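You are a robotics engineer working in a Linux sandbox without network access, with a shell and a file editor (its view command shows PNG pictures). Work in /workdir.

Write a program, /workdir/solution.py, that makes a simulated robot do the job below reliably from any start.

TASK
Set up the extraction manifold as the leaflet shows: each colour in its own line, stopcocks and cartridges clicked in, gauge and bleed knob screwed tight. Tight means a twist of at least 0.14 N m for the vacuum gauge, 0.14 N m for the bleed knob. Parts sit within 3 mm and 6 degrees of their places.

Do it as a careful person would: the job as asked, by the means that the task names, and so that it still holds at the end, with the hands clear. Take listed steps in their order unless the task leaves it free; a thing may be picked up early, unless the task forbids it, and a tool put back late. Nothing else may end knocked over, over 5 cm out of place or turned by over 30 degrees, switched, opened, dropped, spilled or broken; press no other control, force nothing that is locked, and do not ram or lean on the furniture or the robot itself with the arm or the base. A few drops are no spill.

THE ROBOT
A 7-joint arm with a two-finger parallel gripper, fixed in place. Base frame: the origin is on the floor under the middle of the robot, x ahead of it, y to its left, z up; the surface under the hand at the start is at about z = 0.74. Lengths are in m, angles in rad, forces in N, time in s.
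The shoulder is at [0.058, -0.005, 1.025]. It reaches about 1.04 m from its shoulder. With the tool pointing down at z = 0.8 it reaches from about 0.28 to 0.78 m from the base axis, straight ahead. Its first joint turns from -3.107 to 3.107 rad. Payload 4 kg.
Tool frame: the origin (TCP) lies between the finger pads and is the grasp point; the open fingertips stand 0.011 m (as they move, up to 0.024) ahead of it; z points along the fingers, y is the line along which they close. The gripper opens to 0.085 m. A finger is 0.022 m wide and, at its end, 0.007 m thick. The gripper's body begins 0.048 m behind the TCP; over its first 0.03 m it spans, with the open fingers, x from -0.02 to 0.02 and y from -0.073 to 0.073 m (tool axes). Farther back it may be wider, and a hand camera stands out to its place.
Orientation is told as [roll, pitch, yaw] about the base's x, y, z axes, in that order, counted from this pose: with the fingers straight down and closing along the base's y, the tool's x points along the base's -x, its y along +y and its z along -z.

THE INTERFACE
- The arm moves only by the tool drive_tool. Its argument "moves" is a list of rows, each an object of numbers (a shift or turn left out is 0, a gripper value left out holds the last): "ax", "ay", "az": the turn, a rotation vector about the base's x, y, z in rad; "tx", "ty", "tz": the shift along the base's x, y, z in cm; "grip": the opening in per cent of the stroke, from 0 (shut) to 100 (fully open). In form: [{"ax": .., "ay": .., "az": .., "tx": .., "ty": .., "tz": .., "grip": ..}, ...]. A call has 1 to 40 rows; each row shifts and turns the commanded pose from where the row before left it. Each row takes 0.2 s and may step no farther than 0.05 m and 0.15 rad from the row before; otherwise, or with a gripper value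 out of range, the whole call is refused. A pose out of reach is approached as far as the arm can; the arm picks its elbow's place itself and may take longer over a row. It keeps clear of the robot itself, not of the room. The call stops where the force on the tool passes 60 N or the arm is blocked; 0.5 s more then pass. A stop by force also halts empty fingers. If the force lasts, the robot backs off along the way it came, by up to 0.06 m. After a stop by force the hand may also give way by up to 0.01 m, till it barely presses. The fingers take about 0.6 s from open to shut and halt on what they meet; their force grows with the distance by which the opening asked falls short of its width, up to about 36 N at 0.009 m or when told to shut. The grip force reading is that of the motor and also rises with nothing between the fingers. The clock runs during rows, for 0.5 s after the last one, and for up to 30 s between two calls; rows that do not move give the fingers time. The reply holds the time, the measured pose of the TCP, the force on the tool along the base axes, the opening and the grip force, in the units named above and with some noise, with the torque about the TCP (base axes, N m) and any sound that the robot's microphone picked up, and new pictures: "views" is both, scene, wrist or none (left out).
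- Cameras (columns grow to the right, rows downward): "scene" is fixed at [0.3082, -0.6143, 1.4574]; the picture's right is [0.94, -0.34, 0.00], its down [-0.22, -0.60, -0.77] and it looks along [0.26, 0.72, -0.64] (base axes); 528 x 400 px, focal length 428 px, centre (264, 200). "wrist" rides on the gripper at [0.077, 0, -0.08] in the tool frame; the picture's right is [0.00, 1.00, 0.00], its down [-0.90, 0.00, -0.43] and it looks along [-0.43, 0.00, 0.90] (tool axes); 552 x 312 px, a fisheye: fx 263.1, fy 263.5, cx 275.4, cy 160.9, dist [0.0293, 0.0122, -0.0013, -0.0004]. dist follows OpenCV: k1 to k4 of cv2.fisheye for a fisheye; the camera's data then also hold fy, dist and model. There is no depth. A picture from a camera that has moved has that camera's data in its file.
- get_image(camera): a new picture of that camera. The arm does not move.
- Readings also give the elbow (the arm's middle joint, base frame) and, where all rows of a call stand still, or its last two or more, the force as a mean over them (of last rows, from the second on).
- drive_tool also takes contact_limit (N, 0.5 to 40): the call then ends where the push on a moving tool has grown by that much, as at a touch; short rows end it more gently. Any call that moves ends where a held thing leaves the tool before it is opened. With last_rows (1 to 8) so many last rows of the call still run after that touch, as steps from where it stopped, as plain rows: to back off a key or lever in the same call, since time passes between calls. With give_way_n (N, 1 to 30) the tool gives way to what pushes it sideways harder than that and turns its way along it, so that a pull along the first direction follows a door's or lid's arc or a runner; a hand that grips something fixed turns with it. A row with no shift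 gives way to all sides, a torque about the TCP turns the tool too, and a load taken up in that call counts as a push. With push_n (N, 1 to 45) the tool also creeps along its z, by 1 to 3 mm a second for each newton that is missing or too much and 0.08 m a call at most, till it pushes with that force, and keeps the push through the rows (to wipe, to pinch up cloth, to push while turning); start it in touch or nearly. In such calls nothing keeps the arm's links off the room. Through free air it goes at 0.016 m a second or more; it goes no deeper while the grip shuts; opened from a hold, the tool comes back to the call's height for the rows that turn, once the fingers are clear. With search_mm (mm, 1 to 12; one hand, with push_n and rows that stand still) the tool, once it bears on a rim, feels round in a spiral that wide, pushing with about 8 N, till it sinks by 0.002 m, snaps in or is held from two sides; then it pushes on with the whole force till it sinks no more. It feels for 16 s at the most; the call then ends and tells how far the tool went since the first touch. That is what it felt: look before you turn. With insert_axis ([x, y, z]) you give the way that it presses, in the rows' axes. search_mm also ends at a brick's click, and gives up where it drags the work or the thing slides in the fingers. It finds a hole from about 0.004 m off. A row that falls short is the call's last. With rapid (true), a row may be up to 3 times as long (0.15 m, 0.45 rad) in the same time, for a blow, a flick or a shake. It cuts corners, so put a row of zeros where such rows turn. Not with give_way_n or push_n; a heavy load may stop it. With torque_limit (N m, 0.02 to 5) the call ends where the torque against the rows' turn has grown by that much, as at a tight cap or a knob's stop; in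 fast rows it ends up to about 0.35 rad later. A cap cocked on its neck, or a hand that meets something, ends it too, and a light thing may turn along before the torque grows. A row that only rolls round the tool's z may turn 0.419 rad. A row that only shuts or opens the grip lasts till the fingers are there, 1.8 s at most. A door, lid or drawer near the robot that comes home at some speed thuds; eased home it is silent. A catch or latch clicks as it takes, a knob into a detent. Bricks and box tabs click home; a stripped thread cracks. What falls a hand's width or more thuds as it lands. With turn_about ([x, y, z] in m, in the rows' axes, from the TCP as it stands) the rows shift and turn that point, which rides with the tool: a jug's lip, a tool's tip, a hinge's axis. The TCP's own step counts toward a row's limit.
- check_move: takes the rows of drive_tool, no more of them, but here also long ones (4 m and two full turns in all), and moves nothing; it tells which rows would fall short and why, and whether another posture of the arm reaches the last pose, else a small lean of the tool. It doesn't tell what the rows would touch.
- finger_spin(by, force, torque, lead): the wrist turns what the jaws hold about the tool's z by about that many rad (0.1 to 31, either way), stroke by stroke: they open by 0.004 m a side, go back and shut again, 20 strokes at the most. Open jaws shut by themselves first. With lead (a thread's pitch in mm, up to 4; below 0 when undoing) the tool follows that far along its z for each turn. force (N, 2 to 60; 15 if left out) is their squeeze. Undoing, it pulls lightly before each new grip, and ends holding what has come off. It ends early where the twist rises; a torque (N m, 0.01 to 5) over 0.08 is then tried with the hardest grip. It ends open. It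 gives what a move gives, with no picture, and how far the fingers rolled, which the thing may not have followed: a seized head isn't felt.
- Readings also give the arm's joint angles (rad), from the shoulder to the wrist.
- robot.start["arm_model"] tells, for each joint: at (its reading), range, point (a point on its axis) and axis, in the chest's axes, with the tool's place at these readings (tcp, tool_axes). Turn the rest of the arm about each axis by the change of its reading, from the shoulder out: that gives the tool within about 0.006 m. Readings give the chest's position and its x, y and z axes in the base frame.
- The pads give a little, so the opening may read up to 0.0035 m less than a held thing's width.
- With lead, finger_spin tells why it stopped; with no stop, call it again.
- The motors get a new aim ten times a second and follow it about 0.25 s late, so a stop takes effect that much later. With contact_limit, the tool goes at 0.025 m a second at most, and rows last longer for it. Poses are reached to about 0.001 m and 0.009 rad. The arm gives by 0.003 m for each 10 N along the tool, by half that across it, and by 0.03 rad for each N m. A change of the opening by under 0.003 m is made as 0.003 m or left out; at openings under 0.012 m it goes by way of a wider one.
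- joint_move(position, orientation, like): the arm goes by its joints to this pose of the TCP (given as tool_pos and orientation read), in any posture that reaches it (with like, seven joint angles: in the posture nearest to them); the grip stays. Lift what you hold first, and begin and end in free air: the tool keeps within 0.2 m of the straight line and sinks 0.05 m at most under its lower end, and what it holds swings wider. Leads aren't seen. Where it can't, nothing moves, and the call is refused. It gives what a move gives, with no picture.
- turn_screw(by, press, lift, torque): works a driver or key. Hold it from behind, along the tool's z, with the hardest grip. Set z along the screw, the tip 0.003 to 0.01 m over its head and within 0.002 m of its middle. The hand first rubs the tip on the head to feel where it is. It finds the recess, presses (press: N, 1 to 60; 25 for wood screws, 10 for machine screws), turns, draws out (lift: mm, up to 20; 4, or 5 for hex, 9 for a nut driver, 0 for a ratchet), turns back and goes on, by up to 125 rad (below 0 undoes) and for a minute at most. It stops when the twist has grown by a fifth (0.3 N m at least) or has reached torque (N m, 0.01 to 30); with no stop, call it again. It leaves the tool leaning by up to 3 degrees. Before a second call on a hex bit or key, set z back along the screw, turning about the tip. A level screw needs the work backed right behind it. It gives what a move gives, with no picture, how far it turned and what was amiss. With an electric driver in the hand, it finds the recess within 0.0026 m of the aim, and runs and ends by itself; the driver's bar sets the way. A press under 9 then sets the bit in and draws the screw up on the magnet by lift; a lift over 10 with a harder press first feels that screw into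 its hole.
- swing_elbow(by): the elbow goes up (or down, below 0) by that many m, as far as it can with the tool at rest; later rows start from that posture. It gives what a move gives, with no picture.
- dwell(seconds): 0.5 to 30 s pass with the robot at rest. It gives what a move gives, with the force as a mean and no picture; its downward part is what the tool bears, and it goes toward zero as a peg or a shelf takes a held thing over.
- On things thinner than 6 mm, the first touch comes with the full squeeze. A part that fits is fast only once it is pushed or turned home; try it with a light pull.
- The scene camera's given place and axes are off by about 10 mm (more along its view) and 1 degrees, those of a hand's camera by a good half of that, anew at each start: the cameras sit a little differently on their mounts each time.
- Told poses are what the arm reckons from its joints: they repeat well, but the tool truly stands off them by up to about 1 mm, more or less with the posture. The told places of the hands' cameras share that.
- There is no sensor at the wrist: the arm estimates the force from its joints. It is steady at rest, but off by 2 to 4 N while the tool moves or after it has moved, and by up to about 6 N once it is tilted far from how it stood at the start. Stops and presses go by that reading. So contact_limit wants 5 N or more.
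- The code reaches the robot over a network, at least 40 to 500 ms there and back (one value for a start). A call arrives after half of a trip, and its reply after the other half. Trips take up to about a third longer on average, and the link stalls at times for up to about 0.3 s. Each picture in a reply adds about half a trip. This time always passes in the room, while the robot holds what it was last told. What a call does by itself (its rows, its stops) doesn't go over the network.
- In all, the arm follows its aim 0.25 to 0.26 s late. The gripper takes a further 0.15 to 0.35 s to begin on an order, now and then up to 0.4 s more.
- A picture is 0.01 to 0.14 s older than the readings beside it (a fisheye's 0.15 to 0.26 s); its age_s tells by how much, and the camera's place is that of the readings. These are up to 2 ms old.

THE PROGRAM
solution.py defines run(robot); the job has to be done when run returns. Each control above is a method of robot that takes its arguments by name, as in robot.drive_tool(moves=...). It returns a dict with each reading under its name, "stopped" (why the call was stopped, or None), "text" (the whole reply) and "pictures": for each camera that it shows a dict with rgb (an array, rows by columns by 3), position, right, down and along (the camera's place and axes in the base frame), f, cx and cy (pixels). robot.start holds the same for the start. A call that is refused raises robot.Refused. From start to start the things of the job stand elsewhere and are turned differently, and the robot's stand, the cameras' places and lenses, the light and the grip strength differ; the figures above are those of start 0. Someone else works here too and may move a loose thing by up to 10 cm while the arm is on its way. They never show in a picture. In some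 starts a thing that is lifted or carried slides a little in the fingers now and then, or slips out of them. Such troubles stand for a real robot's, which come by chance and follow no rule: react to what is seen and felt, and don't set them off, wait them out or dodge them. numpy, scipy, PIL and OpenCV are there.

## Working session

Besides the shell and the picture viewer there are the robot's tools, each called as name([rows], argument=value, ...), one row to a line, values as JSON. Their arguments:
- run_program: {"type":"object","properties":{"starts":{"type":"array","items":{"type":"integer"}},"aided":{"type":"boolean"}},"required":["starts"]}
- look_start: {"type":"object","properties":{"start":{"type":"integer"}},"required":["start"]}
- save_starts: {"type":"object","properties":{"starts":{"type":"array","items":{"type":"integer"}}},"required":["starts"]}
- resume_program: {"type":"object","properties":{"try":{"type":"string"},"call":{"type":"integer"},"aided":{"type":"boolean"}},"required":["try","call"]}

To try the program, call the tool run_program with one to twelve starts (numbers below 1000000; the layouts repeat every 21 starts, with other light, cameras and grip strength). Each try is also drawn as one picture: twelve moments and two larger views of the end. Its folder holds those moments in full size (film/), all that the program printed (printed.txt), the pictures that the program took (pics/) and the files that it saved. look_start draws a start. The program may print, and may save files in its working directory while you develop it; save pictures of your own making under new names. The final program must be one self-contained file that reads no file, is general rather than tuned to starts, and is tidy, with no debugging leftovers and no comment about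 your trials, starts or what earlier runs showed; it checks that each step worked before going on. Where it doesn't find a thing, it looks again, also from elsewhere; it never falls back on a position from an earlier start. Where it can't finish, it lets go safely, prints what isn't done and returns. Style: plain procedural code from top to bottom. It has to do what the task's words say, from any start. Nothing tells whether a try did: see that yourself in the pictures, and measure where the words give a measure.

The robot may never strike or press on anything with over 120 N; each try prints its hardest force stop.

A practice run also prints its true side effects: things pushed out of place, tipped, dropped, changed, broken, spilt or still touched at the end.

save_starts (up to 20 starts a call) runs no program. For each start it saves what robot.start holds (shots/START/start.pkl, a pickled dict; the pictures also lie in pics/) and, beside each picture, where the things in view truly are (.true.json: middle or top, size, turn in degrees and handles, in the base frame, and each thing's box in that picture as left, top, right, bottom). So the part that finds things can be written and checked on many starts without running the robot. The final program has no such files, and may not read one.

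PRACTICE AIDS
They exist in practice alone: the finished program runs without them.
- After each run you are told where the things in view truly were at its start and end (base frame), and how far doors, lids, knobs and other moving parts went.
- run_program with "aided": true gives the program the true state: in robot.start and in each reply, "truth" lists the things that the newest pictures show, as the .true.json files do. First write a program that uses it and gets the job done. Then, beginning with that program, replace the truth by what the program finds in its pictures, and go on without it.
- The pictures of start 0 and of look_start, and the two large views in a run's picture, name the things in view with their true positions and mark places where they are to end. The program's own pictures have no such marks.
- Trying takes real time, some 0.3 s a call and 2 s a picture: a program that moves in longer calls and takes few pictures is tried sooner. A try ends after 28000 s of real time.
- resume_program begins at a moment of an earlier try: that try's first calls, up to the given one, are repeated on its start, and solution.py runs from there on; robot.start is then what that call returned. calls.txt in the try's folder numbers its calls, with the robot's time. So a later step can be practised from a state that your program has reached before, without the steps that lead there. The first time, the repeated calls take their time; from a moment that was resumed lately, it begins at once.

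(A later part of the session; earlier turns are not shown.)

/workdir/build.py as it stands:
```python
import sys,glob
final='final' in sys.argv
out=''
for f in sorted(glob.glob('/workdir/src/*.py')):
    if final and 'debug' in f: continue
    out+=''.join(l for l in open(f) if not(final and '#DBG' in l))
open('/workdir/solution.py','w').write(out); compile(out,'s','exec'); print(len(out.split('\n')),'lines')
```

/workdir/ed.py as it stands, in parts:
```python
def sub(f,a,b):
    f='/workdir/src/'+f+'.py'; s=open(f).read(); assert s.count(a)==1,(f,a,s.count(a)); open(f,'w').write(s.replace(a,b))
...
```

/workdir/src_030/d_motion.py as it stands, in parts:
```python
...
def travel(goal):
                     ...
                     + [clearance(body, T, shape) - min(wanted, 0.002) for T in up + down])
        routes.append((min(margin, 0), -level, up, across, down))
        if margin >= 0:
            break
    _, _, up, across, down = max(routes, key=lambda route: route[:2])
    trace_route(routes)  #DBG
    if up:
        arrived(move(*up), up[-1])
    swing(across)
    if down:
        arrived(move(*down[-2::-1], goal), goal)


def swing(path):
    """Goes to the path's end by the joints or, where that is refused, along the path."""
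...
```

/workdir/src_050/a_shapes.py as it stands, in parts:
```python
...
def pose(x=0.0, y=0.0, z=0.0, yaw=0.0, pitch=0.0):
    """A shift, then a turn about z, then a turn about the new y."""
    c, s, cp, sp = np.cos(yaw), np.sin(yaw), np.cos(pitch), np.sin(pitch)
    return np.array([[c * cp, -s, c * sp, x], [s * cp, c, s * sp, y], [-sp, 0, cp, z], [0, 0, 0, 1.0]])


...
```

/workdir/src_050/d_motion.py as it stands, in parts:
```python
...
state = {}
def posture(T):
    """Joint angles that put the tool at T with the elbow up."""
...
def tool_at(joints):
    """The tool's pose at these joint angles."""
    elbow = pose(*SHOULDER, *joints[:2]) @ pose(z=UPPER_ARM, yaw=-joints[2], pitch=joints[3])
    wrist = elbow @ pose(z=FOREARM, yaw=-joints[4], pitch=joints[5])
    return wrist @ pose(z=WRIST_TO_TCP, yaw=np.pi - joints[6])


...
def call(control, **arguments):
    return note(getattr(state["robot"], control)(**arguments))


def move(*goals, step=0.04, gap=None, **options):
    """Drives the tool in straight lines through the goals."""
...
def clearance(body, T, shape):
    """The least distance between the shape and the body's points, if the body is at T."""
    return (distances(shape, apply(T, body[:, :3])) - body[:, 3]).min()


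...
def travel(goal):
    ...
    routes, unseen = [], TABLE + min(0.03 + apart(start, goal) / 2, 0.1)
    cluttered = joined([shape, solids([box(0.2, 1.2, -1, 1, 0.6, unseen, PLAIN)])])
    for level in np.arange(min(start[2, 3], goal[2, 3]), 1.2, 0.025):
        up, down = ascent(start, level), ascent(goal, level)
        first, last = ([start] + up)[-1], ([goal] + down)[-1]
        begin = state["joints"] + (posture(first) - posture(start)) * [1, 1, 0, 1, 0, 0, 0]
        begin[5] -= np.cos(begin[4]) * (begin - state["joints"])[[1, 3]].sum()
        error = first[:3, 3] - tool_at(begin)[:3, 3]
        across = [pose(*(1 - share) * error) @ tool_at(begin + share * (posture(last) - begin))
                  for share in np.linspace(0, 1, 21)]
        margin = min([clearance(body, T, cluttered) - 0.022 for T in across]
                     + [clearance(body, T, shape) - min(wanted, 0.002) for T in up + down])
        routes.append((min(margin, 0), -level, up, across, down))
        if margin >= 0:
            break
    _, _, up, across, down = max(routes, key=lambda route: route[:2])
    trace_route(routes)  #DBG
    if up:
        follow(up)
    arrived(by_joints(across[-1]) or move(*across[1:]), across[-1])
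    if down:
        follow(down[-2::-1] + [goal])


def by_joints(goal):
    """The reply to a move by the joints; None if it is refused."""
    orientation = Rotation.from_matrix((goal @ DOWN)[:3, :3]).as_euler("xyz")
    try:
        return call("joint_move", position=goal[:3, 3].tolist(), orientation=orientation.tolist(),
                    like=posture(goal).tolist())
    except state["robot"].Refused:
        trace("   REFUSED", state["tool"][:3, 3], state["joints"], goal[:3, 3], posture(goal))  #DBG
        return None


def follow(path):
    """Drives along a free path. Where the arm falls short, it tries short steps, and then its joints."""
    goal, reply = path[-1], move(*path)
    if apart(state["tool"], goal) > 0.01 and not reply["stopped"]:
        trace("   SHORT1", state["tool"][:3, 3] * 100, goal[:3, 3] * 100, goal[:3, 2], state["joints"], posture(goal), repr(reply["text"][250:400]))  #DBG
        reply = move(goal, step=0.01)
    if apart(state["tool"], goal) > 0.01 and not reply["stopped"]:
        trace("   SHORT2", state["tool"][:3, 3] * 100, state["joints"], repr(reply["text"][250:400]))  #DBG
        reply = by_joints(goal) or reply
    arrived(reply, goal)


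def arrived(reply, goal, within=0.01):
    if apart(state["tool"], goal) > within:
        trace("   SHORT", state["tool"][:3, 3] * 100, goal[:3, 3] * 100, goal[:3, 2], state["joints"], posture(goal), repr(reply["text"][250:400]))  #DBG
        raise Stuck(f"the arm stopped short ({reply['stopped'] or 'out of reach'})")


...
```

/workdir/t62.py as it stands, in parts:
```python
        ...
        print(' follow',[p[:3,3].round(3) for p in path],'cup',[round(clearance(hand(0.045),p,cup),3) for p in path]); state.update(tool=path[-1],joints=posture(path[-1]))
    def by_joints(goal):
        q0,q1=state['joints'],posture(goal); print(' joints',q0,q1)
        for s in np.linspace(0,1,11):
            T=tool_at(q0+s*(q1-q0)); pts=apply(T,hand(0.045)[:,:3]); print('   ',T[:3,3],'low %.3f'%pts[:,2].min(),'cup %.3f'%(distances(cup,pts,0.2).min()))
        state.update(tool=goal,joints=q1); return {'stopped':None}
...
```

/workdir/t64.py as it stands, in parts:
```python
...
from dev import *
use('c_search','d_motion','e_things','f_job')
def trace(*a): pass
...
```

```bash
cd /workdir && cat src/f_job.py | tail -n +361; cat src/z_debug.py
```

```text
        if not (pressed or sits(name)):
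            state["fallen"].add(name)
            raise Stuck("it doesn't click in")
    state["held"], state["things"][name] = None, seat
    return True


def handle_contrast(picture, name, turns):
    """For each turn of a stopcock in its port: how much its lever's place stands out from what lies behind."""
    shape, home, eye = shape_of(*name), seat_of(name), picture["pose"][:3, 3]
    error = as_shown(("lid",), picture, home[:3, 3])[0] @ inverse(state["things"]["lid",])
    point, ticks = middle_of("stopcock", error @ home), np.arange(-0.021, 0.021, 0.00035)
    grid = point + np.stack(np.meshgrid(ticks, ticks), -1) @ np.linalg.svd([point - eye])[2][1:]
    layers, pixels, grid = picture["layers"], project(picture, grid).astype(np.float32), grid.reshape(-1, 3)
    ink = cv2.remap(3 * layers[TINTED] - layers[DARK], pixels, None, cv2.INTER_LINEAR).ravel()
    scene = placed(joined([placed(picked(shape, BODY), home)] + others(name)), error)
    behind, depth = cast(in_front(scene, eye, grid), eye, grid)
    for piece in np.unique(behind):
        ink[behind == piece] -= np.median(ink[behind == piece]) + 0.2
    sights = (cast(placed(picked(shape, HANDLE), error @ home @ pose(yaw=turn)), eye, grid) for turn in turns)
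    return np.array([ink[(piece == 1) & (reach < depth)].sum() for piece, reach in sights])


def handle_turn(name):
    """How far the handle of a stopcock in its port is turned from the front.

    It shows best from behind it on either side, against the white lid; so the looks are repeated
    if it is found far from where it was expected.
    """
    things, point = state["things"], middle_of("stopcock", seat_of(name))
    for _ in range(3):
        expected = yaw_of(things[name])
        behind = expected - np.pi / 2 - np.arctan2(point[1], point[0])
        pictures, turn = [look_at(point, 0.15, behind + side, -0.1) for side in (1.1, -1.1)], 0
        recheck(("lid",), pictures[1], point)
        for turns in (np.arange(-np.pi, np.pi, 0.1), np.arange(-0.15, 0.151, 0.015)):
            turn += turns[sum(handle_contrast(picture, name, turn + turns) for picture in pictures).argmax()]
        things[name] = seat_of(name) @ pose(yaw=turn)
        trace_fit("handle", name, things[name], 1, pictures, seat_of(name))  #DBG
        if abs(wrap(yaw_of(things[name]) - expected)) < 0.35:
            break
    return wrap(turn)


def click_stopcock(name):
    """Turns a stopcock that stands loose in its port till its handle faces the front, and clicks it in.

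    It is held by two of its hub's eight flats, as it would roll in any other grip.
    """
    part, shape = PARTS["stopcock"], obstacles(name)

    def above(yaw):
        return seat_of(name) @ pose(z=part.level, yaw=yaw) @ DOWN @ pose(z=-fingertip(part.width))

    def sweep(yaw):
        return posture(above(yaw))[6] - posture(above(yaw + turn))[6]

    for attempt in range(6):
        turn = handle_turn(name)
        _, flat = best_of([(ease(above(yaw)) + ease(above(yaw + turn)) - 0.2 * abs(sweep(yaw)), yaw) for yaw in FLATS],
                          lambda yaw: crowding(above(yaw + turn), part.width + 0.011, shape))
        if flat is None:
            raise Stuck("there is no room to turn it")
        jaws(part.width + 0.011)
        travel(raised(above(flat + turn), 0.025))
        arrived(move(above(flat + turn), step=0.005, contact_limit=8), above(flat + turn), 0.003)
        jaws(0)
        state.update(held=name, hold=inverse(state["tool"]) @ state["things"][name])
        move(*[above(flat + turn + share * sweep(flat)) for share in (0.25, 0.5, 0.75) if abs(turn) > 0.5], above(flat))
        if abs(turn) < 0.06 + 0.02 * attempt and clicks():
            state["held"], state["things"][name] = None, raised(seat_of(name), -0.001)
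            return
        let_go()
    raise Stuck("it doesn't click in")


def screw_tight(name):
    """Screws the held part down till the twist is well over what is asked. Takes it off again if that fails."""
    state["held"], rolled, thread = None, 0, (PARTS[name[0]].height - 0.0805) / 0.00125 * 2 * np.pi
    while rolled < 2 * thread:
        reply = call("finger_spin", by=12, force=20, torque=0.2, lead=1.25)
        trace_reply("spin", reply)  #DBG
        rolled += max(abs(reply["fingers rolled"]), 1)
        if "rose to the torque" in (reply["stopped"] or ""):
            if rolled > 0.6 * thread:
                state["things"][name] = raised(seat_of(name), 0.0805 - PARTS[name[0]].height)
                return
            break
    for _ in range(4):
        call("finger_spin", by=-15, force=20, lead=-1.25)
        trace_reply("undo", DBG["reply"])  #DBG
        if state["gap"] < PARTS[name[0]].width + 0.003:
            state["held"] = name
            state["on"].pop(name)
            put_down(state["origin"])
            break
    raise Stuck("its thread doesn't take")


def sits(name):
    """Whether a look shows a loose part in its place. What it shows is kept."""
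    point = middle_of(name[0], seat_of(name))
    for yaw in (np.pi, 2.0, -2.0):
        picture = look_at(point, 0.17 if name[0] in HEIGHT else 0.23, yaw, 0.1)
        recheck((PARTS[name[0]].host,), picture, point)
        home = seat_of(name)
        spreads = (0.001, 0.001, 0.001, 0.003, 0.003, 0.02)
        T, met = fit(shape_of(*name), home, [picture], spreads, pose(*point), others(name))
        trace_fit("sits", name, T, share_of(met), [picture], home)  #DBG
        if share_of(met) > SEEN and apart(T, home) < 0.003:
            state["things"][name] = raised(T, home[2, 3] - T[2, 3])
            return True
    return False


def install(name):
    """Brings a part to its place and makes it fast; starts over where that goes wrong.

    A click or the twist tells that a part is fast. The others get a look.
    """
    kind, reason = name[0], "there is no hold from which to set it in"
    for attempt in range(9):
        try:
            if attempt and choose_grip(name) is None:
                make_room(name)
            if kind not in HEIGHT:
                locate((PARTS[kind].host,))
            if take(name):
                put_down(spare_place(name, []))
                continue
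            set_in(name)
            if kind == "stopcock":
                let_go()
                click_stopcock(name)
            if kind in STUDS:
                screw_tight(name)
            let_go()
            if kind in ("stopcock", "cartridge", *STUDS) or sits(name):
                return
            state["fallen"].add(name)
            raise Stuck("it doesn't sit in its place")
        except Stuck as trouble:
            reason = trouble
            trace("TROUBLE", name, trouble)  #DBG
            unload()
            if isinstance(trouble, Lost) and name not in state["on"]:
                break
            if kind not in STUDS:
                state["on"].pop(name, None)
    raise Stuck(f"{called(name)}: {reason}")


# ---------------------------------------------------------------- bringing the chamber within reach

def beyond_reach(T):
    """How far the studs or ports of a chamber at T lie beyond where the hand works upright."""
    studs, ports = (np.hypot(*apply(T, points).T[:2]).max() for points in
                    ([(x, y, 0) for x, y in STUDS.values()], [(x, 0, 0) for x in LINES]))
    return max(studs - 0.745, ports - 0.72)


def workable(T, ignored, margin):
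    """Whether a chamber at T, once built up, would leave the hand room at its studs and at the parts near it."""
    name, things = ("chamber",), state["things"]
    shape = grown(obstacles(name, *ignored), margin)
    if any(crowding(T @ pose(x, y, 0.115, yaw) @ DOWN, 0.06, shape) > 0.3
           for x, y in STUDS.values() for yaw in TURNS[::3]):
        return False

    def trouble(part, shape):
        ways = [(-way.drawback, way) for way in grips(part[0], things[part]) if ease(way.tool, 0.06) > -np.inf]
        return -best_of(ways, lambda way: max(tightness(way, shape) - 0.5, 0))[0]

    for part in [part for part in STEPS if part not in ignored]:
        top = {"stopcock": 0.16, "cartridge": 0.22, "cup": 0.255}.get(part[0], 0.12)
        added = [box(-.112, .112, -.048, .048, .101, .12, PLAIN), box(-.087, .087, -.015, .015, .11, top, PLAIN),
                 box(.14, .18, -.05, .052, .08, .11, PLAIN)]
        built = placed(joined([shape_of(*name), solids(added)]), T)
        if distances(built, things[part][None, :3, 3], 0.13)[0] < 0.12:
            shape = obstacles(name, part, *STEPS[:STEPS.index(part)], *ignored)
            if not margin: trace("   trouble", part, trouble(part, joined([shape, grown(built, margin)])), trouble(part, shape))  #DBG
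            if trouble(part, joined([shape, grown(built, margin)])) > max(trouble(part, shape) + 0.4, 0.9):
                return False
    return True


def footprint():
    """Points just over the table under all of the chamber, in its frame."""
    return outside_of(("chamber",))[::3] * [1, 1, 0, 0] + [0, 0, 0.01, 0]


def slide_path(ignored):
    """The shortest way over the table to a place where the chamber is easy to work on; None if there is none."""
    name = ("chamber",)
    start, shape, body, foot = state["things"][name], obstacles(name, *ignored), outside_of(name)[::3], footprint()
    standing = picked(shape, shape[0][:, 2, 3] > TABLE)
    least = min(clearance(body, start, standing) - 0.002, 0.008)

    def place(cell):
        return pose(0.02 * cell[0], 0.02 * cell[1]) @ start @ pose(yaw=0.12 * cell[2])

    queue, seen = [(0, [(0, 0, 0)])], set()
    while queue:
        cost, cells = heapq.heappop(queue)
        if cells[-1] in seen or max(map(abs, cells[-1])) > 14:
            continue
        seen.add(cells[-1])
        T = place(cells[-1])
        room = clearance(body, T, standing) if beyond_reach(T) < beyond_reach(start) + 0.03 else -1
        if room < least:
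            continue
        if beyond_reach(T) < -0.015 and clearance(foot, T, standing) > 0.015 and workable(T, ignored, 0.006):
            return [place(cell) for cell in cells]
        for step in itertools.product((-1, 0, 1), repeat=3):
            cell = tuple(a + b for a, b in zip(cells[-1], step))
            if cell not in seen:
                heapq.heappush(queue, (cost + np.linalg.norm(step) * (1 + 0.02 / max(room, 0.004)), cells + [cell]))
    return None


def make_way(path):
    """Puts aside the loose part that is most in the chamber's way."""
    swept = np.concatenate([apply(T, footprint()[:, :3]) for T in path[1:] or path])
    name, _ = nearest(movable_parts(), swept)
    trace("make way", name, len(path), path[-1][:2, 3], yaw_of(path[-1]))  #DBG
    put_aside(name, [placed(solids([box(-0.125, 0.19, -0.065, 0.08, 0, 0.11, PLAIN)]), T) for T in path])


def wall_grip(path):
    """The hold on one of the chamber's long walls that can follow the path farthest, and that much of the path."""
    shape, options = obstacles(("chamber",)), []
    for x, side, yaw, lean in itertools.product((0.02, -0.02, -0.05), (-1, 1), (0, np.pi), (0, 0.2, 0.4)):
        hold = pose(x, side * 0.0405, 0.082, yaw, lean) @ DOWN @ pose(z=-fingertip(0.008))
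        way = list(itertools.takewhile(
            lambda T: ease(T @ hold, 0.05) > -np.inf and crowding(T @ hold, 0.028, shape) < 1, path))
        if len(way) > 1:
            options.append((len(way) / 3 + min(ease(T @ hold, 0.05) for T in way) + 5 * x, hold, way))
    if not options:
        raise Stuck("there is no room to take hold of it")
    return max(options, key=lambda option: option[0])[1:]


def slide(hold, path):
    """Slides the empty chamber along the path, with the hand bearing some of its weight."""
    name = ("chamber",)
    trace("slide", len(path), path[0][:2, 3], yaw_of(path[0]), path[-1][:2, 3], yaw_of(path[-1]), hold[:3, 3])  #DBG
    jaws(0.028)
    travel(raised(path[0] @ hold, 0.045))
    if share_of(recheck(name, photograph(), path[0][:3, 3])) < 0.2:
        raise Stuck("it isn't where it was")
    arrived(move(path[0] @ hold, step=0.005, contact_limit=8), path[0] @ hold, 0.003)
    jaws(0)
    if 0.005 < state["gap"] < 0.012:
        move(*[raised(T @ hold, 0.005) for T in path], path[-1] @ hold, step=0.005, contact_limit=25)
        trace_reply("slid", DBG["reply"])  #DBG
        moved = state["tool"] @ inverse(hold)
        state["things"][name] = pose(*moved[:2, 3], TABLE, yaw_of(moved))
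    let_go()


def bring_chamber():
    """Slides the chamber to a better place if it stands too far out or shuts a part in.

    Parts near it that need a second hold are put aside now, while it can still make way for them.
    """
    name, things, reason = ("chamber",), state["things"], "it doesn't come within reach"
    for _ in range(12):
        try:
            locate(name)
            if beyond_reach(things[name]) < 0 and workable(things[name], [], 0):
                near = [part for part in movable_parts() if from_chamber(things[part]) < 0.1]
                awkward = [part for part in near if choose_grip(part)[2]]
                if not awkward:
                    return
                trace("make room early", awkward)  #DBG
                put_aside(awkward[0], [])
                continue
            path = slide_path([])
            if path is not None:
                slide(*wall_grip(path))
                continue
            path = slide_path(movable_parts())
            if path is None:
                break
            make_way(path)
        except Stuck as trouble:
            reason = trouble
            trace("TROUBLE", name, trouble)  #DBG
            unload()
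    if beyond_reach(things[name]) > 0.03:
        raise Stuck(f"chamber: {reason}")


# ---------------------------------------------------------------- the job

def run(robot):
    state.update(robot=robot, things={}, on={}, fallen=set(), missed=collections.Counter(), held=None,
                 mount=np.eye(4), gain=None, room=[box(0.2, 1.2, -1, 1, 0.6, TABLE - 0.008, PLAIN)])
    note(robot.start)
    steps = list(STEPS)
    try:
        survey()
        trace_step([("chamber",)])  #DBG
        bring_chamber()
        while steps:
            trace_step(steps)  #DBG
            install(steps[0])
            steps.pop(0)
        steps = [("cup", line) for line in range(4) if not sits(("cup", line))]
        while steps:
            state["on"].pop(steps[0])
            install(steps[0])
            steps.pop(0)
        print("The manifold is set up.")
    except (Stuck, robot.Refused) as trouble:
        print(f"Stopped at: {trouble}. Not done: {', '.join(map(called, steps))}.")
        unload()
    move(*ascent(state["tool"], max(state["tool"][2, 3] + 0.03, 1.15)))


# ---- development only
import pickle, time, traceback, base64
np.set_printoptions(precision=2, suppress=True, linewidth=200)
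DBG = dict(calls=0, pics=0, clock=0, truth=[], fits=[], snaps={}, t0=time.process_time())
LOG = open("log.txt", "w")
def fmt(a): return f"{a:.3f}" if isinstance(a, (float, np.floating)) else str(a)
def short(name): return name[0] + (str(name[1]) if len(name) > 1 else "")
def trace(tag, *args): print(f"[{DBG['calls']} {DBG['clock']:.0f}s cpu{time.process_time() - DBG['t0']:.0f}] {tag}", *map(fmt, args), file=LOG, flush=True)
_note = note
def note(reply):
    DBG["clock"] = reply["clock"]; DBG["truth"] = reply.get("truth") or DBG["truth"]; DBG["reply"] = reply
    if "heard" in reply["text"]: trace("   HEARD", [l for l in reply["text"].split("\n") if "heard" in l])
    if reply["stopped"] and "as much as was asked" not in reply["stopped"] and "torque asked" not in reply["stopped"]: trace("   STOP", reply["stopped"][:150], reply["ft_force"])
    return _note(reply)
def call(control, **arguments):
    reply = getattr(state["robot"], control)(**arguments)
    DBG["calls"] += 1
    return note(reply)
def trace_picture(p):
    DBG["pics"] += 1; p["id"] = DBG["pics"]; p["gap"] = state["gap"]; p["tool"] = state["tool"]; p["truth"] = DBG["reply"].get("truth", [])
def trace_route(routes):
    m = max(r[0] for r in routes)
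    if m < 0: trace("   ROUTE margin", m)
TN = {"chamber": "vacuum chamber", "carrier": "carrier", "lid": "lid", "tube": "collection", "cartridge": "cartridge", "stopcock": "stopcock", "cup": "cup"}
def truth_error(name, T, truth):
    mid = apply(T, {"chamber": [.0315, .01, .054], "stopcock": [0, -.0035, .0175], "carrier": [0, 0, .043], "lid": [0, 0, .0205]}.get(name[0], [0, 0, HEIGHT.get(name[0], 0) / 2]))
    c = [t for t in truth if TN.get(name[0], "?") in t["name"]]
    if not c: return ""
    t = min(c, key=lambda t: np.linalg.norm(mid - t["centre"]))
    if np.linalg.norm(mid - t["centre"]) > .025: return "T:none"
    s = "T:" + ",".join("%.1f" % v for v in (mid - t["centre"]) * 1000)
    if name[0] in ("chamber", "carrier", "lid", "stopcock"):
        s += " %.1fdeg" % np.degrees(wrap((yaw_of(T) if stands(T) else heading_of(T) + np.pi / 2) - np.radians(t["yaw"])))
    return s + (" tilt%d" % t["tilt"] if t["tilt"] else "")
def trace_fit(tag, name, T, share, pictures, ref=None):
    ref = state["things"].get(name) if ref is None else ref
    if T is None: return trace("  " + tag, short(name), "none")
    d = "" if ref is None else "d " + ",".join("%.1f" % v for v in (T[:3, 3] - ref[:3, 3]) * 1000) + " r " + ",".join("%.1f" % v for v in np.degrees(unscrew(T @ inverse(ref))[3:]))
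    ps = best_views(pictures, middle_of(name[0], T), 3) or pictures
    if tag == "seek": d += " at %.3f %.3f %.3f %d%s" % (*T[:3, 3], np.degrees(heading_of(T)), "" if stands(T) else " lying")
    trace("  " + tag, "#%d" % len(DBG["fits"]), short(name), "%.2f" % share, d, truth_error(name, T, ps[0]["truth"]) if ps else "")
    DBG["fits"].append(dict(tag=tag, name=name, T=T, share=share, ref=ref, things=dict(state["things"]), truth=ps[0]["truth"] if ps else [], pics=[(p["id"], p["gap"], p["pose"], p["tool"]) for p in ps]))
def trace_grasp(name, way): trace("  grasp", short(name), "gap %.4f" % state["gap"], "force", DBG["reply"]["grip_force"], "off", (state["tool"][:3, 3] - way.tool[:3, 3]) * 1000)
def trace_seat(name, left, reply): trace("  seat", short(name), "left %.1f" % (left * 1000), "F", reply["ft_force"], "touch" if reply["stopped"] else "free")
def trace_reply(tag, r): trace("  " + tag, r["tool_pos"], r["ft_force"], r["finger_gap"], r.get("fingers rolled", ""), (r["stopped"] or "")[:60])
def trace_step(steps):
    trace("STEP", short(steps[0]))
    DBG["snaps"][DBG["calls"]] = pickle.dumps((list(steps), {k: v for k, v in state.items() if k != "robot"}))
_run = run
_print = print
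def print(*a, **k):
    if "file" in k: return _print(*a, **k)
    trace("SAID", *a); _print(str(a[0])[:110])
def run(robot):
    try: _run(robot)
    except Exception: trace("CRASH", traceback.format_exc()); print(traceback.format_exc()[-300:])
    finally:
        pickle.dump(dict(fits=DBG["fits"], snaps=DBG["snaps"]), open("debug.pkl", "wb")); trace("END pics", DBG["pics"])
```

```bash
cd /workdir && cat src/e_things.py; cat exp.py; cat x1.py; cat ed.py; cat tr.sh
```

```text
# ---------------------------------------------------------------- knowing where things are

SEEN = 0.26     # the share of its edges that a thing shows at least

# The flat tops on which a small part may rest: half length, half width and height.
TOPS = {("holder",): (0.089, 0.044, 0.018), ("rack",): (0.089, 0.044, 0.034), ("lid",): (0.112, 0.048, 0.0184)}


def family(name):
    """A thing and all that stands in or on it."""
    return [name] + [kin for part, host in state["on"].items() if host == name for kin in family(part)]


def figure(name):
    """The shape of a thing's family, in the thing's own frame."""
    back = inverse(state["things"][name])
    return joined([placed(shape_of(*kin), back @ state["things"][kin]) for kin in family(name)])


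def shift(name, T):
    """Notes a thing's new pose. Its family goes along."""
    change = T @ inverse(state["things"][name])
    for kin in family(name):
        state["things"][kin] = change @ state["things"][kin]


def floor_under(kind, T):
    """The height of the table, or of the flat top that bears a small part at T."""
    for top in TOPS.keys() & state["things"].keys() if kind in HEIGHT else ():
        x, y, z = apply(inverse(state["things"][top]), middle_of(kind, T))
        if abs(x) < TOPS[top][0] and abs(y) < TOPS[top][1] and z > TOPS[top][2]:
            return state["things"][top][2, 3] + TOPS[top][2]
    return TABLE


def confirmed(name, pictures, least=SEEN):
    """Whether the pictures show the thing near its known pose, which is then corrected."""
    kind, T = name[0], state["things"][name]
    fallen, floor = name in state["fallen"], floor_under(kind, T)
    T, share = recognise(kind, shape_of(*name), T, pictures, others(name), fallen, floor)
    trace_fit("confirm", name, T, share, pictures)  #DBG
    if share > least:
        shift(name, T)
    return share > least


def overview(between=False):
    """Pictures of all the table, from a grid of places over it or from between these."""
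    rows, columns = (np.arange(between / 2, count + 0.1) for count in (2, 3))
    return [overhead(0.40 + 0.17 * row, state["end"] - 0.17 - 0.23 * column)
            for column in columns for row in rows[::(-1) ** int(column)]]


def seek(name, pictures, low, high, rejected=()):
    """Takes the likeliest place in an area for the thing's, and gives the share of its edges that show there.

    A small part is also sought on the holder and, if it has fallen, on the other flat tops.
    """
    kind, things, fallen = name[0], state["things"], name in state["fallen"]
    shape, blockers = figure(name) if name in things else shape_of(*name), others(*family(name)) + list(rejected)
    plan = plan_of(pictures, np.maximum(low, state["area"][0]), np.minimum(high, state["area"][1]), blockers)
    tried = guesses(plan, shape, rests_of(kind, fallen, TABLE))
    for top in [top for top in list(TOPS)[:3 if fallen else 1] if top in things and kind in HEIGHT]:
        middle, floor = things[top][:2, 3], things[top][2, 3] + TOPS[top][2]
        plan = plan_of(pictures, middle - 0.12, middle + 0.12, others(name, top) + list(rejected))
        tried += [(score, T) for score, T in guesses(plan, shape, rests_of(kind, fallen, floor))
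                  if floor_under(kind, T) == floor]
    if name in things and not (rejected and kind in HEIGHT):
        tried.append((tried[0][0], things[name]))
    T, _ = likeliest(kind, shape, tried, pictures, blockers)
    if T is None:
        raise Stuck(f"the {called(name)} can't be seen")
    T, share = recognise(kind, shape, T, pictures, blockers, fallen, floor_under(kind, T))
    trace_fit("seek", name, T, share, pictures)  #DBG
    if name in things:
        shift(name, T)
    things[name] = T
    return share


def as_shown(name, picture, point):
    """A thing's pose, corrected a little about a point by one picture, and which of its edge points were met."""
    spreads = (0.0005, 0.0005, 0.0004, 0, 0, 0.002)
    return fit(shape_of(*name), state["things"][name], [picture], spreads, pose(*point), others(name))


def recheck(name, picture, point):
    """Takes over where a picture shows a thing, if it does so clearly. Gives which edge points were met."""
    T, met = as_shown(name, picture, point)
    if len(met) > 50: trace_fit("recheck", name, T, share_of(met), [picture])  #DBG
    if len(met) > 50 and share_of(met) > 0.38:
        shift(name, raised(T, state["things"][name][2, 3] - T[2, 3]))
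    return met


def close_looks(name):
    """Two pictures of a thing's known place, from different sides."""
    point = middle_of(name[0], state["things"][name])
    if name[0] in HEIGHT:
        return [look_at(point, 0.17, yaw, 0.1) for yaw in (2.3, -2.3)]
    across = yaw_of(state["things"][name]) - np.arctan2(point[1], point[0])
    return [look_at(point, 0.23, across + side, 0) for side in (np.pi / 2, -np.pi / 2)]


def in_sight(name, least=SEEN):
    """Whether close looks show a thing near its known pose, which is then corrected."""
    pictures = close_looks(name)
    return confirmed(name, pictures[1:], least) and confirmed(name, pictures, least)


def locate(name):
    """Makes sure of a thing's pose.

    If it is gone, it is sought (with what it stands in) nearby and then all over the table,
    leaving out what was mistaken for it.
    """
    if in_sight(name, 0.55 if name in state["fallen"] else SEEN):
        return
    base = name
    while base in state["on"]:
        base = state["on"][base]
    known = state["things"][base]
    x, y, _ = middle_of(base[0], known)
    pictures = [look_at(np.array([x, y, TABLE]), 0.36, yaw, 0.3) for yaw in (-1.9, np.pi, 1.9)]
    seek(base, pictures, (x - 0.2, y - 0.2), (x + 0.2, y + 0.2))
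    if in_sight(name):
        return
    for between, tries in ((False, 2), (True, 4), (False, 8)):
        shift(base, known)
        pictures, rejected = overview(between), []
        for _ in range(tries):
            seek(base, pictures, *state["area"], rejected)
            if in_sight(name):
                return
            x, y, z = middle_of(base[0], state["things"][base])
            rejected.append(solids([cylinder(0.02, z - 0.02, z + 0.02, PLAIN, x, y)]))
        state["fallen"].add(base)
    shift(base, known)
    raise Lost(f"the {called(name)} can't be found")


def explore():
    """Finds the table's ends and gives pictures of all of it. A shelf stands beyond its left end."""
    pictures = []
    for y in (-0.1, 0.1, 0.3, 0.5):
        pictures.append(overhead(0.45, y))
        end = state["end"] = table_edge(pictures, (0.36, -0.3), (0.6, 0.8), 1, 1)
        if end is not None:
            break
    else:
        raise Stuck("the table's end can't be seen")
    state["room"].append(box(0, 1.2, end + 0.02, end + 0.5, 0, 2, PLAIN))
    pictures = overview()
    front = table_edge(pictures, (0.1, -0.3), (0.5, 0.2), 0, -1)
    if front is None:
        raise Stuck("the table's front can't be seen")
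    state["room"].append(box(front + 0.68, front + 1, -1, 1, 0, 2, PLAIN))
    state["area"] = np.array([[front + 0.025, end - 1.1], [front + 0.66, end - 0.02]])
    trace("table", front, end)  #DBG
    return pictures


def calibrate(pictures, close):
    """Learns from pictures of the lid how the camera sits on its mount. Gives the share of its edges that were met."""
    lid = state["things"]["lid",]
    views = close + best_views(pictures, lid[:3, 3], max(7 - len(close), 4))
    state["mount"], share = calibrated(views, shape_of("lid"), lid, state["mount"])
    for picture in pictures + close:
        picture["pose"] = picture["told"] @ state["mount"]
    trace("mount", unscrew(state["mount"]) * 1000, share)  #DBG
    return share


def sort_rack():
    """Tells which colour stands in which place of the rack."""
    name, things = ("full rack",), state["things"]
    locate(name)
    pictures = close_looks(name)
    confirmed(name, pictures)
    rack = things["rack",] = things.pop(name)
    for kind, row in ROWS.items():
        places = [rack @ pose(x, row, 0.004) for x in SLOTS]
        shares = np.array([[share_of(settle(kind, shape_of(kind, line), T, pictures, [])[1]) for T in places]
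                           for line in range(4)])
        order = max(itertools.permutations(range(4)), key=lambda order: shares[range(4), order].sum())
        trace(kind, order, np.round(shares, 2).tolist())  #DBG
        for line, slot in enumerate(order):
            things[kind, line], state["on"][kind, line] = places[slot], ("rack",)


def survey():
    """Calibrates the camera and finds all things."""
    large = [("lid",), ("carrier",), ("chamber",), ("leaflet",), ("apparatus",), ("full rack",), ("holder",)]
    far = [(0.33, 1.7, 0.2), (0.33, -1.7, 0.2)]
    near = [(0.18, yaw, 0) for yaw in (-0.55, -2.3)] + [(0.18, np.pi, 0.6)] + [(0.18, yaw, 0) for yaw in (2.3, 0.55)]
    pictures = explore()
    for _ in range(3):
        state["things"], close = {}, []
        seek(("lid",), pictures, *state["area"])
        for looks in (far, near):
            calibrate(pictures, close)
            for name in large:
                seek(name, pictures, *state["area"])
            close += [look_at(middle_of("lid", state["things"]["lid",]), *look) for look in looks]
        if calibrate(pictures, close) > 0.5:
            break
        state["mount"] = np.eye(4)
        pictures = overview()
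    else:
        raise Stuck("the camera can't be calibrated")
    for name in large:
        confirmed(name, pictures)
    small = [name for kind in ("stopcock", "gauge", "bleed knob", "cup") for name in STEPS if name[0] == kind]
    for name in [name for name in small if seek(name, pictures, *state["area"]) < 0.4]:
        locate(name)
    sort_rack()
    plan = plan_of(pictures, *state["area"], others())
    marks = np.maximum(evidence(plan, TABLE, TINTED, 0.003), evidence(plan, TABLE, DARK, 0.003))
    state["litter"] = plan["grid"][marks > 0.75]
# exp.py RUN_startS SNAPCALL file.py : dev library + that snapshot + an experiment's run body (or, with no file, the job from that step on)
import sys,glob,pickle,base64,subprocess
subprocess.run(['python3','build.py'])
D=pickle.load(open(f'/workdir/runs/{sys.argv[1]}/debug.pkl','rb'))
if len(sys.argv)<3: print({c:pickle.loads(s)[0][0] for c,s in D['snaps'].items()}); sys.exit()
import zlib
s=open('solution.py').read()+f"\nimport zlib\nSNAP={base64.b64encode(zlib.compress(D['snaps'][int(sys.argv[2])]))!r}\n"
s+='''
def _run(robot):
    steps,s=pickle.loads(zlib.decompress(base64.b64decode(SNAP))); state.update(fallen=set(),missed=collections.Counter(),litter=np.zeros((0,2))); state.update(s,robot=robot); note(robot.start); DBG["calls"]=%d
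    experiment(steps)
'''%int(sys.argv[2])
s+=open(sys.argv[3]).read()
open('solution.py','w').write(s); compile(s,'s','exec')
def experiment(steps):
    def cups():
        photograph(); return [(np.round(t["centre"],3),t["tilt"]) for t in DBG["truth"] if "cup" in t["name"]]
    trace("at",state["tool"][:3,3],state["joints"],state["gap"],cups())
    B=tool_at(np.array([0.2267,0.6225,0,2.0442,1.1462,0.8905,-2.5126]))
    A=state["tool"]; qa=state["joints"]
    for up in (0.05,0.03,0.02,0.01,0.0):
        move(raised(A,up)); q=state["joints"]
        r=by_joints(raised(B,up)); 
        low=min(distances(placed(shape_of("cup"),pose(0.415,-0.15,TABLE)),apply(tool_at(q+s*(state["joints"]-q)),hand(0.045)[:,:3]),0.2).min() for s in np.linspace(0,1,41))
        trace("up",up,q,state["joints"],r["clock"],"model",low,cups())
        move(raised(B,0.08)); by_joints(raised(A,0.08)); trace("back",cups())
def sub(f,a,b):
    f='/workdir/src/'+f+'.py'; s=open(f).read(); assert s.count(a)==1,(f,a,s.count(a)); open(f,'w').write(s.replace(a,b))
def cut(f,a,b,new):
    """replace from the text a up to (not including) the text b"""
    f='/workdir/src/'+f+'.py'; s=open(f).read(); i=s.index(a); j=s.index(b,i+1) if b else len(s); open(f,'w').write(s[:i]+new+s[j:])
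grep -E "TROUBLE|SHORT|thud|make room|CRASH|ROUTE|\] slide|make way|SIDEWAYS|WAY OUT|undo" runs/$1_*/log.txt | sed -E 's/runs.0.._start//; s/.log.txt:\[([0-9]+) [0-9]+s cpu[0-9]+\] +/ \1 /' | cut -c1-${2:-100}
```

```bash
cd /workdir && cat > e1.py <<'EOF'
from ed import *
sub('d_motion','''        across = [pose(*(1 - share) * error) @ tool_at(begin + share * (posture(last) - begin))
                  for share in np.linspace(0, 1, 21)]
        margin = min([clearance(body, T, cluttered) - 0.022 for T in across]
''','''        across = [(pose(*(1 - share) * error) @ tool_at(joints), joints)
                  for share, joints in zip(np.linspace(0, 1, 21), np.linspace(begin, posture(last), 21))]
        margin = min([clearance(body, T, cluttered) - 0.022 for T, _ in across]
''')
sub('d_motion','''    arrived(by_joints(across[-1]) or move(*across[1:]), across[-1])
''','''    swing(across)
''')
sub('d_motion','''def by_joints(goal):
    """The reply to a move by the joints; None if it is refused."""
''','''def swing(way):
    """Goes by the joints along a way of poses with their joint angles; in halves where that is refused."""
    reply, half = by_joints(*way[-1]), len(way) // 2
    if reply or len(way) == 2:
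        return arrived(reply or move(way[-1][0]), way[-1][0])
    swing(way[:half + 1])
    swing(way[half:])


def by_joints(goal, joints):
    """The reply to a move by the joints; None if it is refused."""
''')
sub('d_motion','''        return call("joint_move", position=goal[:3, 3].tolist(), orientation=orientation.tolist(),
                    like=posture(goal).tolist())
    except state["robot"].Refused:
        trace("   REFUSED", state["tool"][:3, 3], state["joints"], goal[:3, 3], posture(goal))  #DBG
''','''        return call("joint_move", position=goal[:3, 3].tolist(), orientation=orientation.tolist(), like=joints.tolist())
    except state["robot"].Refused:
        trace("   REFUSED", state["tool"][:3, 3], state["joints"], goal[:3, 3], joints, repr(traceback.format_exc()[-250:]))  #DBG
''')
sub('d_motion','''by_joints(goal) or reply''','''by_joints(goal, posture(goal)) or reply''')
EOF
python3 e1.py && python3 build.py && tail -30 runs/051_start3012/calls.txt | cut -c1-200; grep -n "" runs/051_start3012/calls.txt | sed -n 785,800p | cut -c1-220; ls runs | tail -20; cat runs/051_start3012/printed.txt
```

```text
1973 lines
983 2746.8 s drive_tool
984 2748.5 s drive_tool
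985 2749.9 s drive_tool
986 2755.9 s joint_move
987 2757.4 s drive_tool
988 2758.4 s drive_tool
989 2765.6 s joint_move
990 2766.6 s drive_tool
991 2769.1 s drive_tool
992 2770.2 s drive_tool
993 2775.3 s joint_move
994 2776.4 s drive_tool
995 2777.4 s drive_tool
996 2779.2 s drive_tool
997 2780.3 s drive_tool
998 2782.4 s drive_tool
999 2783.8 s drive_tool
1000 2785.5 s drive_tool
1001 2788.0 s drive_tool
1002 2791.5 s drive_tool
1003 2796.8 s drive_tool
1004 2799.5 s drive_tool
1005 2802.9 s drive_tool
1006 2805.1 s drive_tool
1007 2806.8 s drive_tool
1008 2808.2 s drive_tool
1009 2809.9 s drive_tool
1010 2811.4 s drive_tool
1011 2813.0 s drive_tool
1012 2815.5 s drive_tool
785:785 2282.4 s drive_tool
786:786 2287.1 s joint_move
787:787 2288.5 s drive_tool
788:788 2289.6 s drive_tool
789:789 2296.7 s joint_move
790:790 2297.8 s drive_tool
791:791 2300.2 s drive_tool
792:792 2301.3 s drive_tool
793:793 2306.3 s joint_move
794:794 2307.4 s drive_tool
795:795 2308.4 s drive_tool
796:796 2310.3 s drive_tool
797:797 2311.4 s drive_tool
798:798 2313.4 s drive_tool
799:799 2314.9 s drive_tool
800:800 2316.6 s drive_tool
051_start3003
051_start3004
051_start3005
051_start3006
051_start3007
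051_start3008
051_start3009
051_start3010
051_start3011
051_start3012
051_start3013
052_start3004
052_start3012
053_start3012
054_start3012
055_start0
056_start0
057_start3012
058_start30
058_start9
Stopped at: cup of the green line: the arm stopped short (out of reach). Not done: cup of the green line, cup of the blue line.
```

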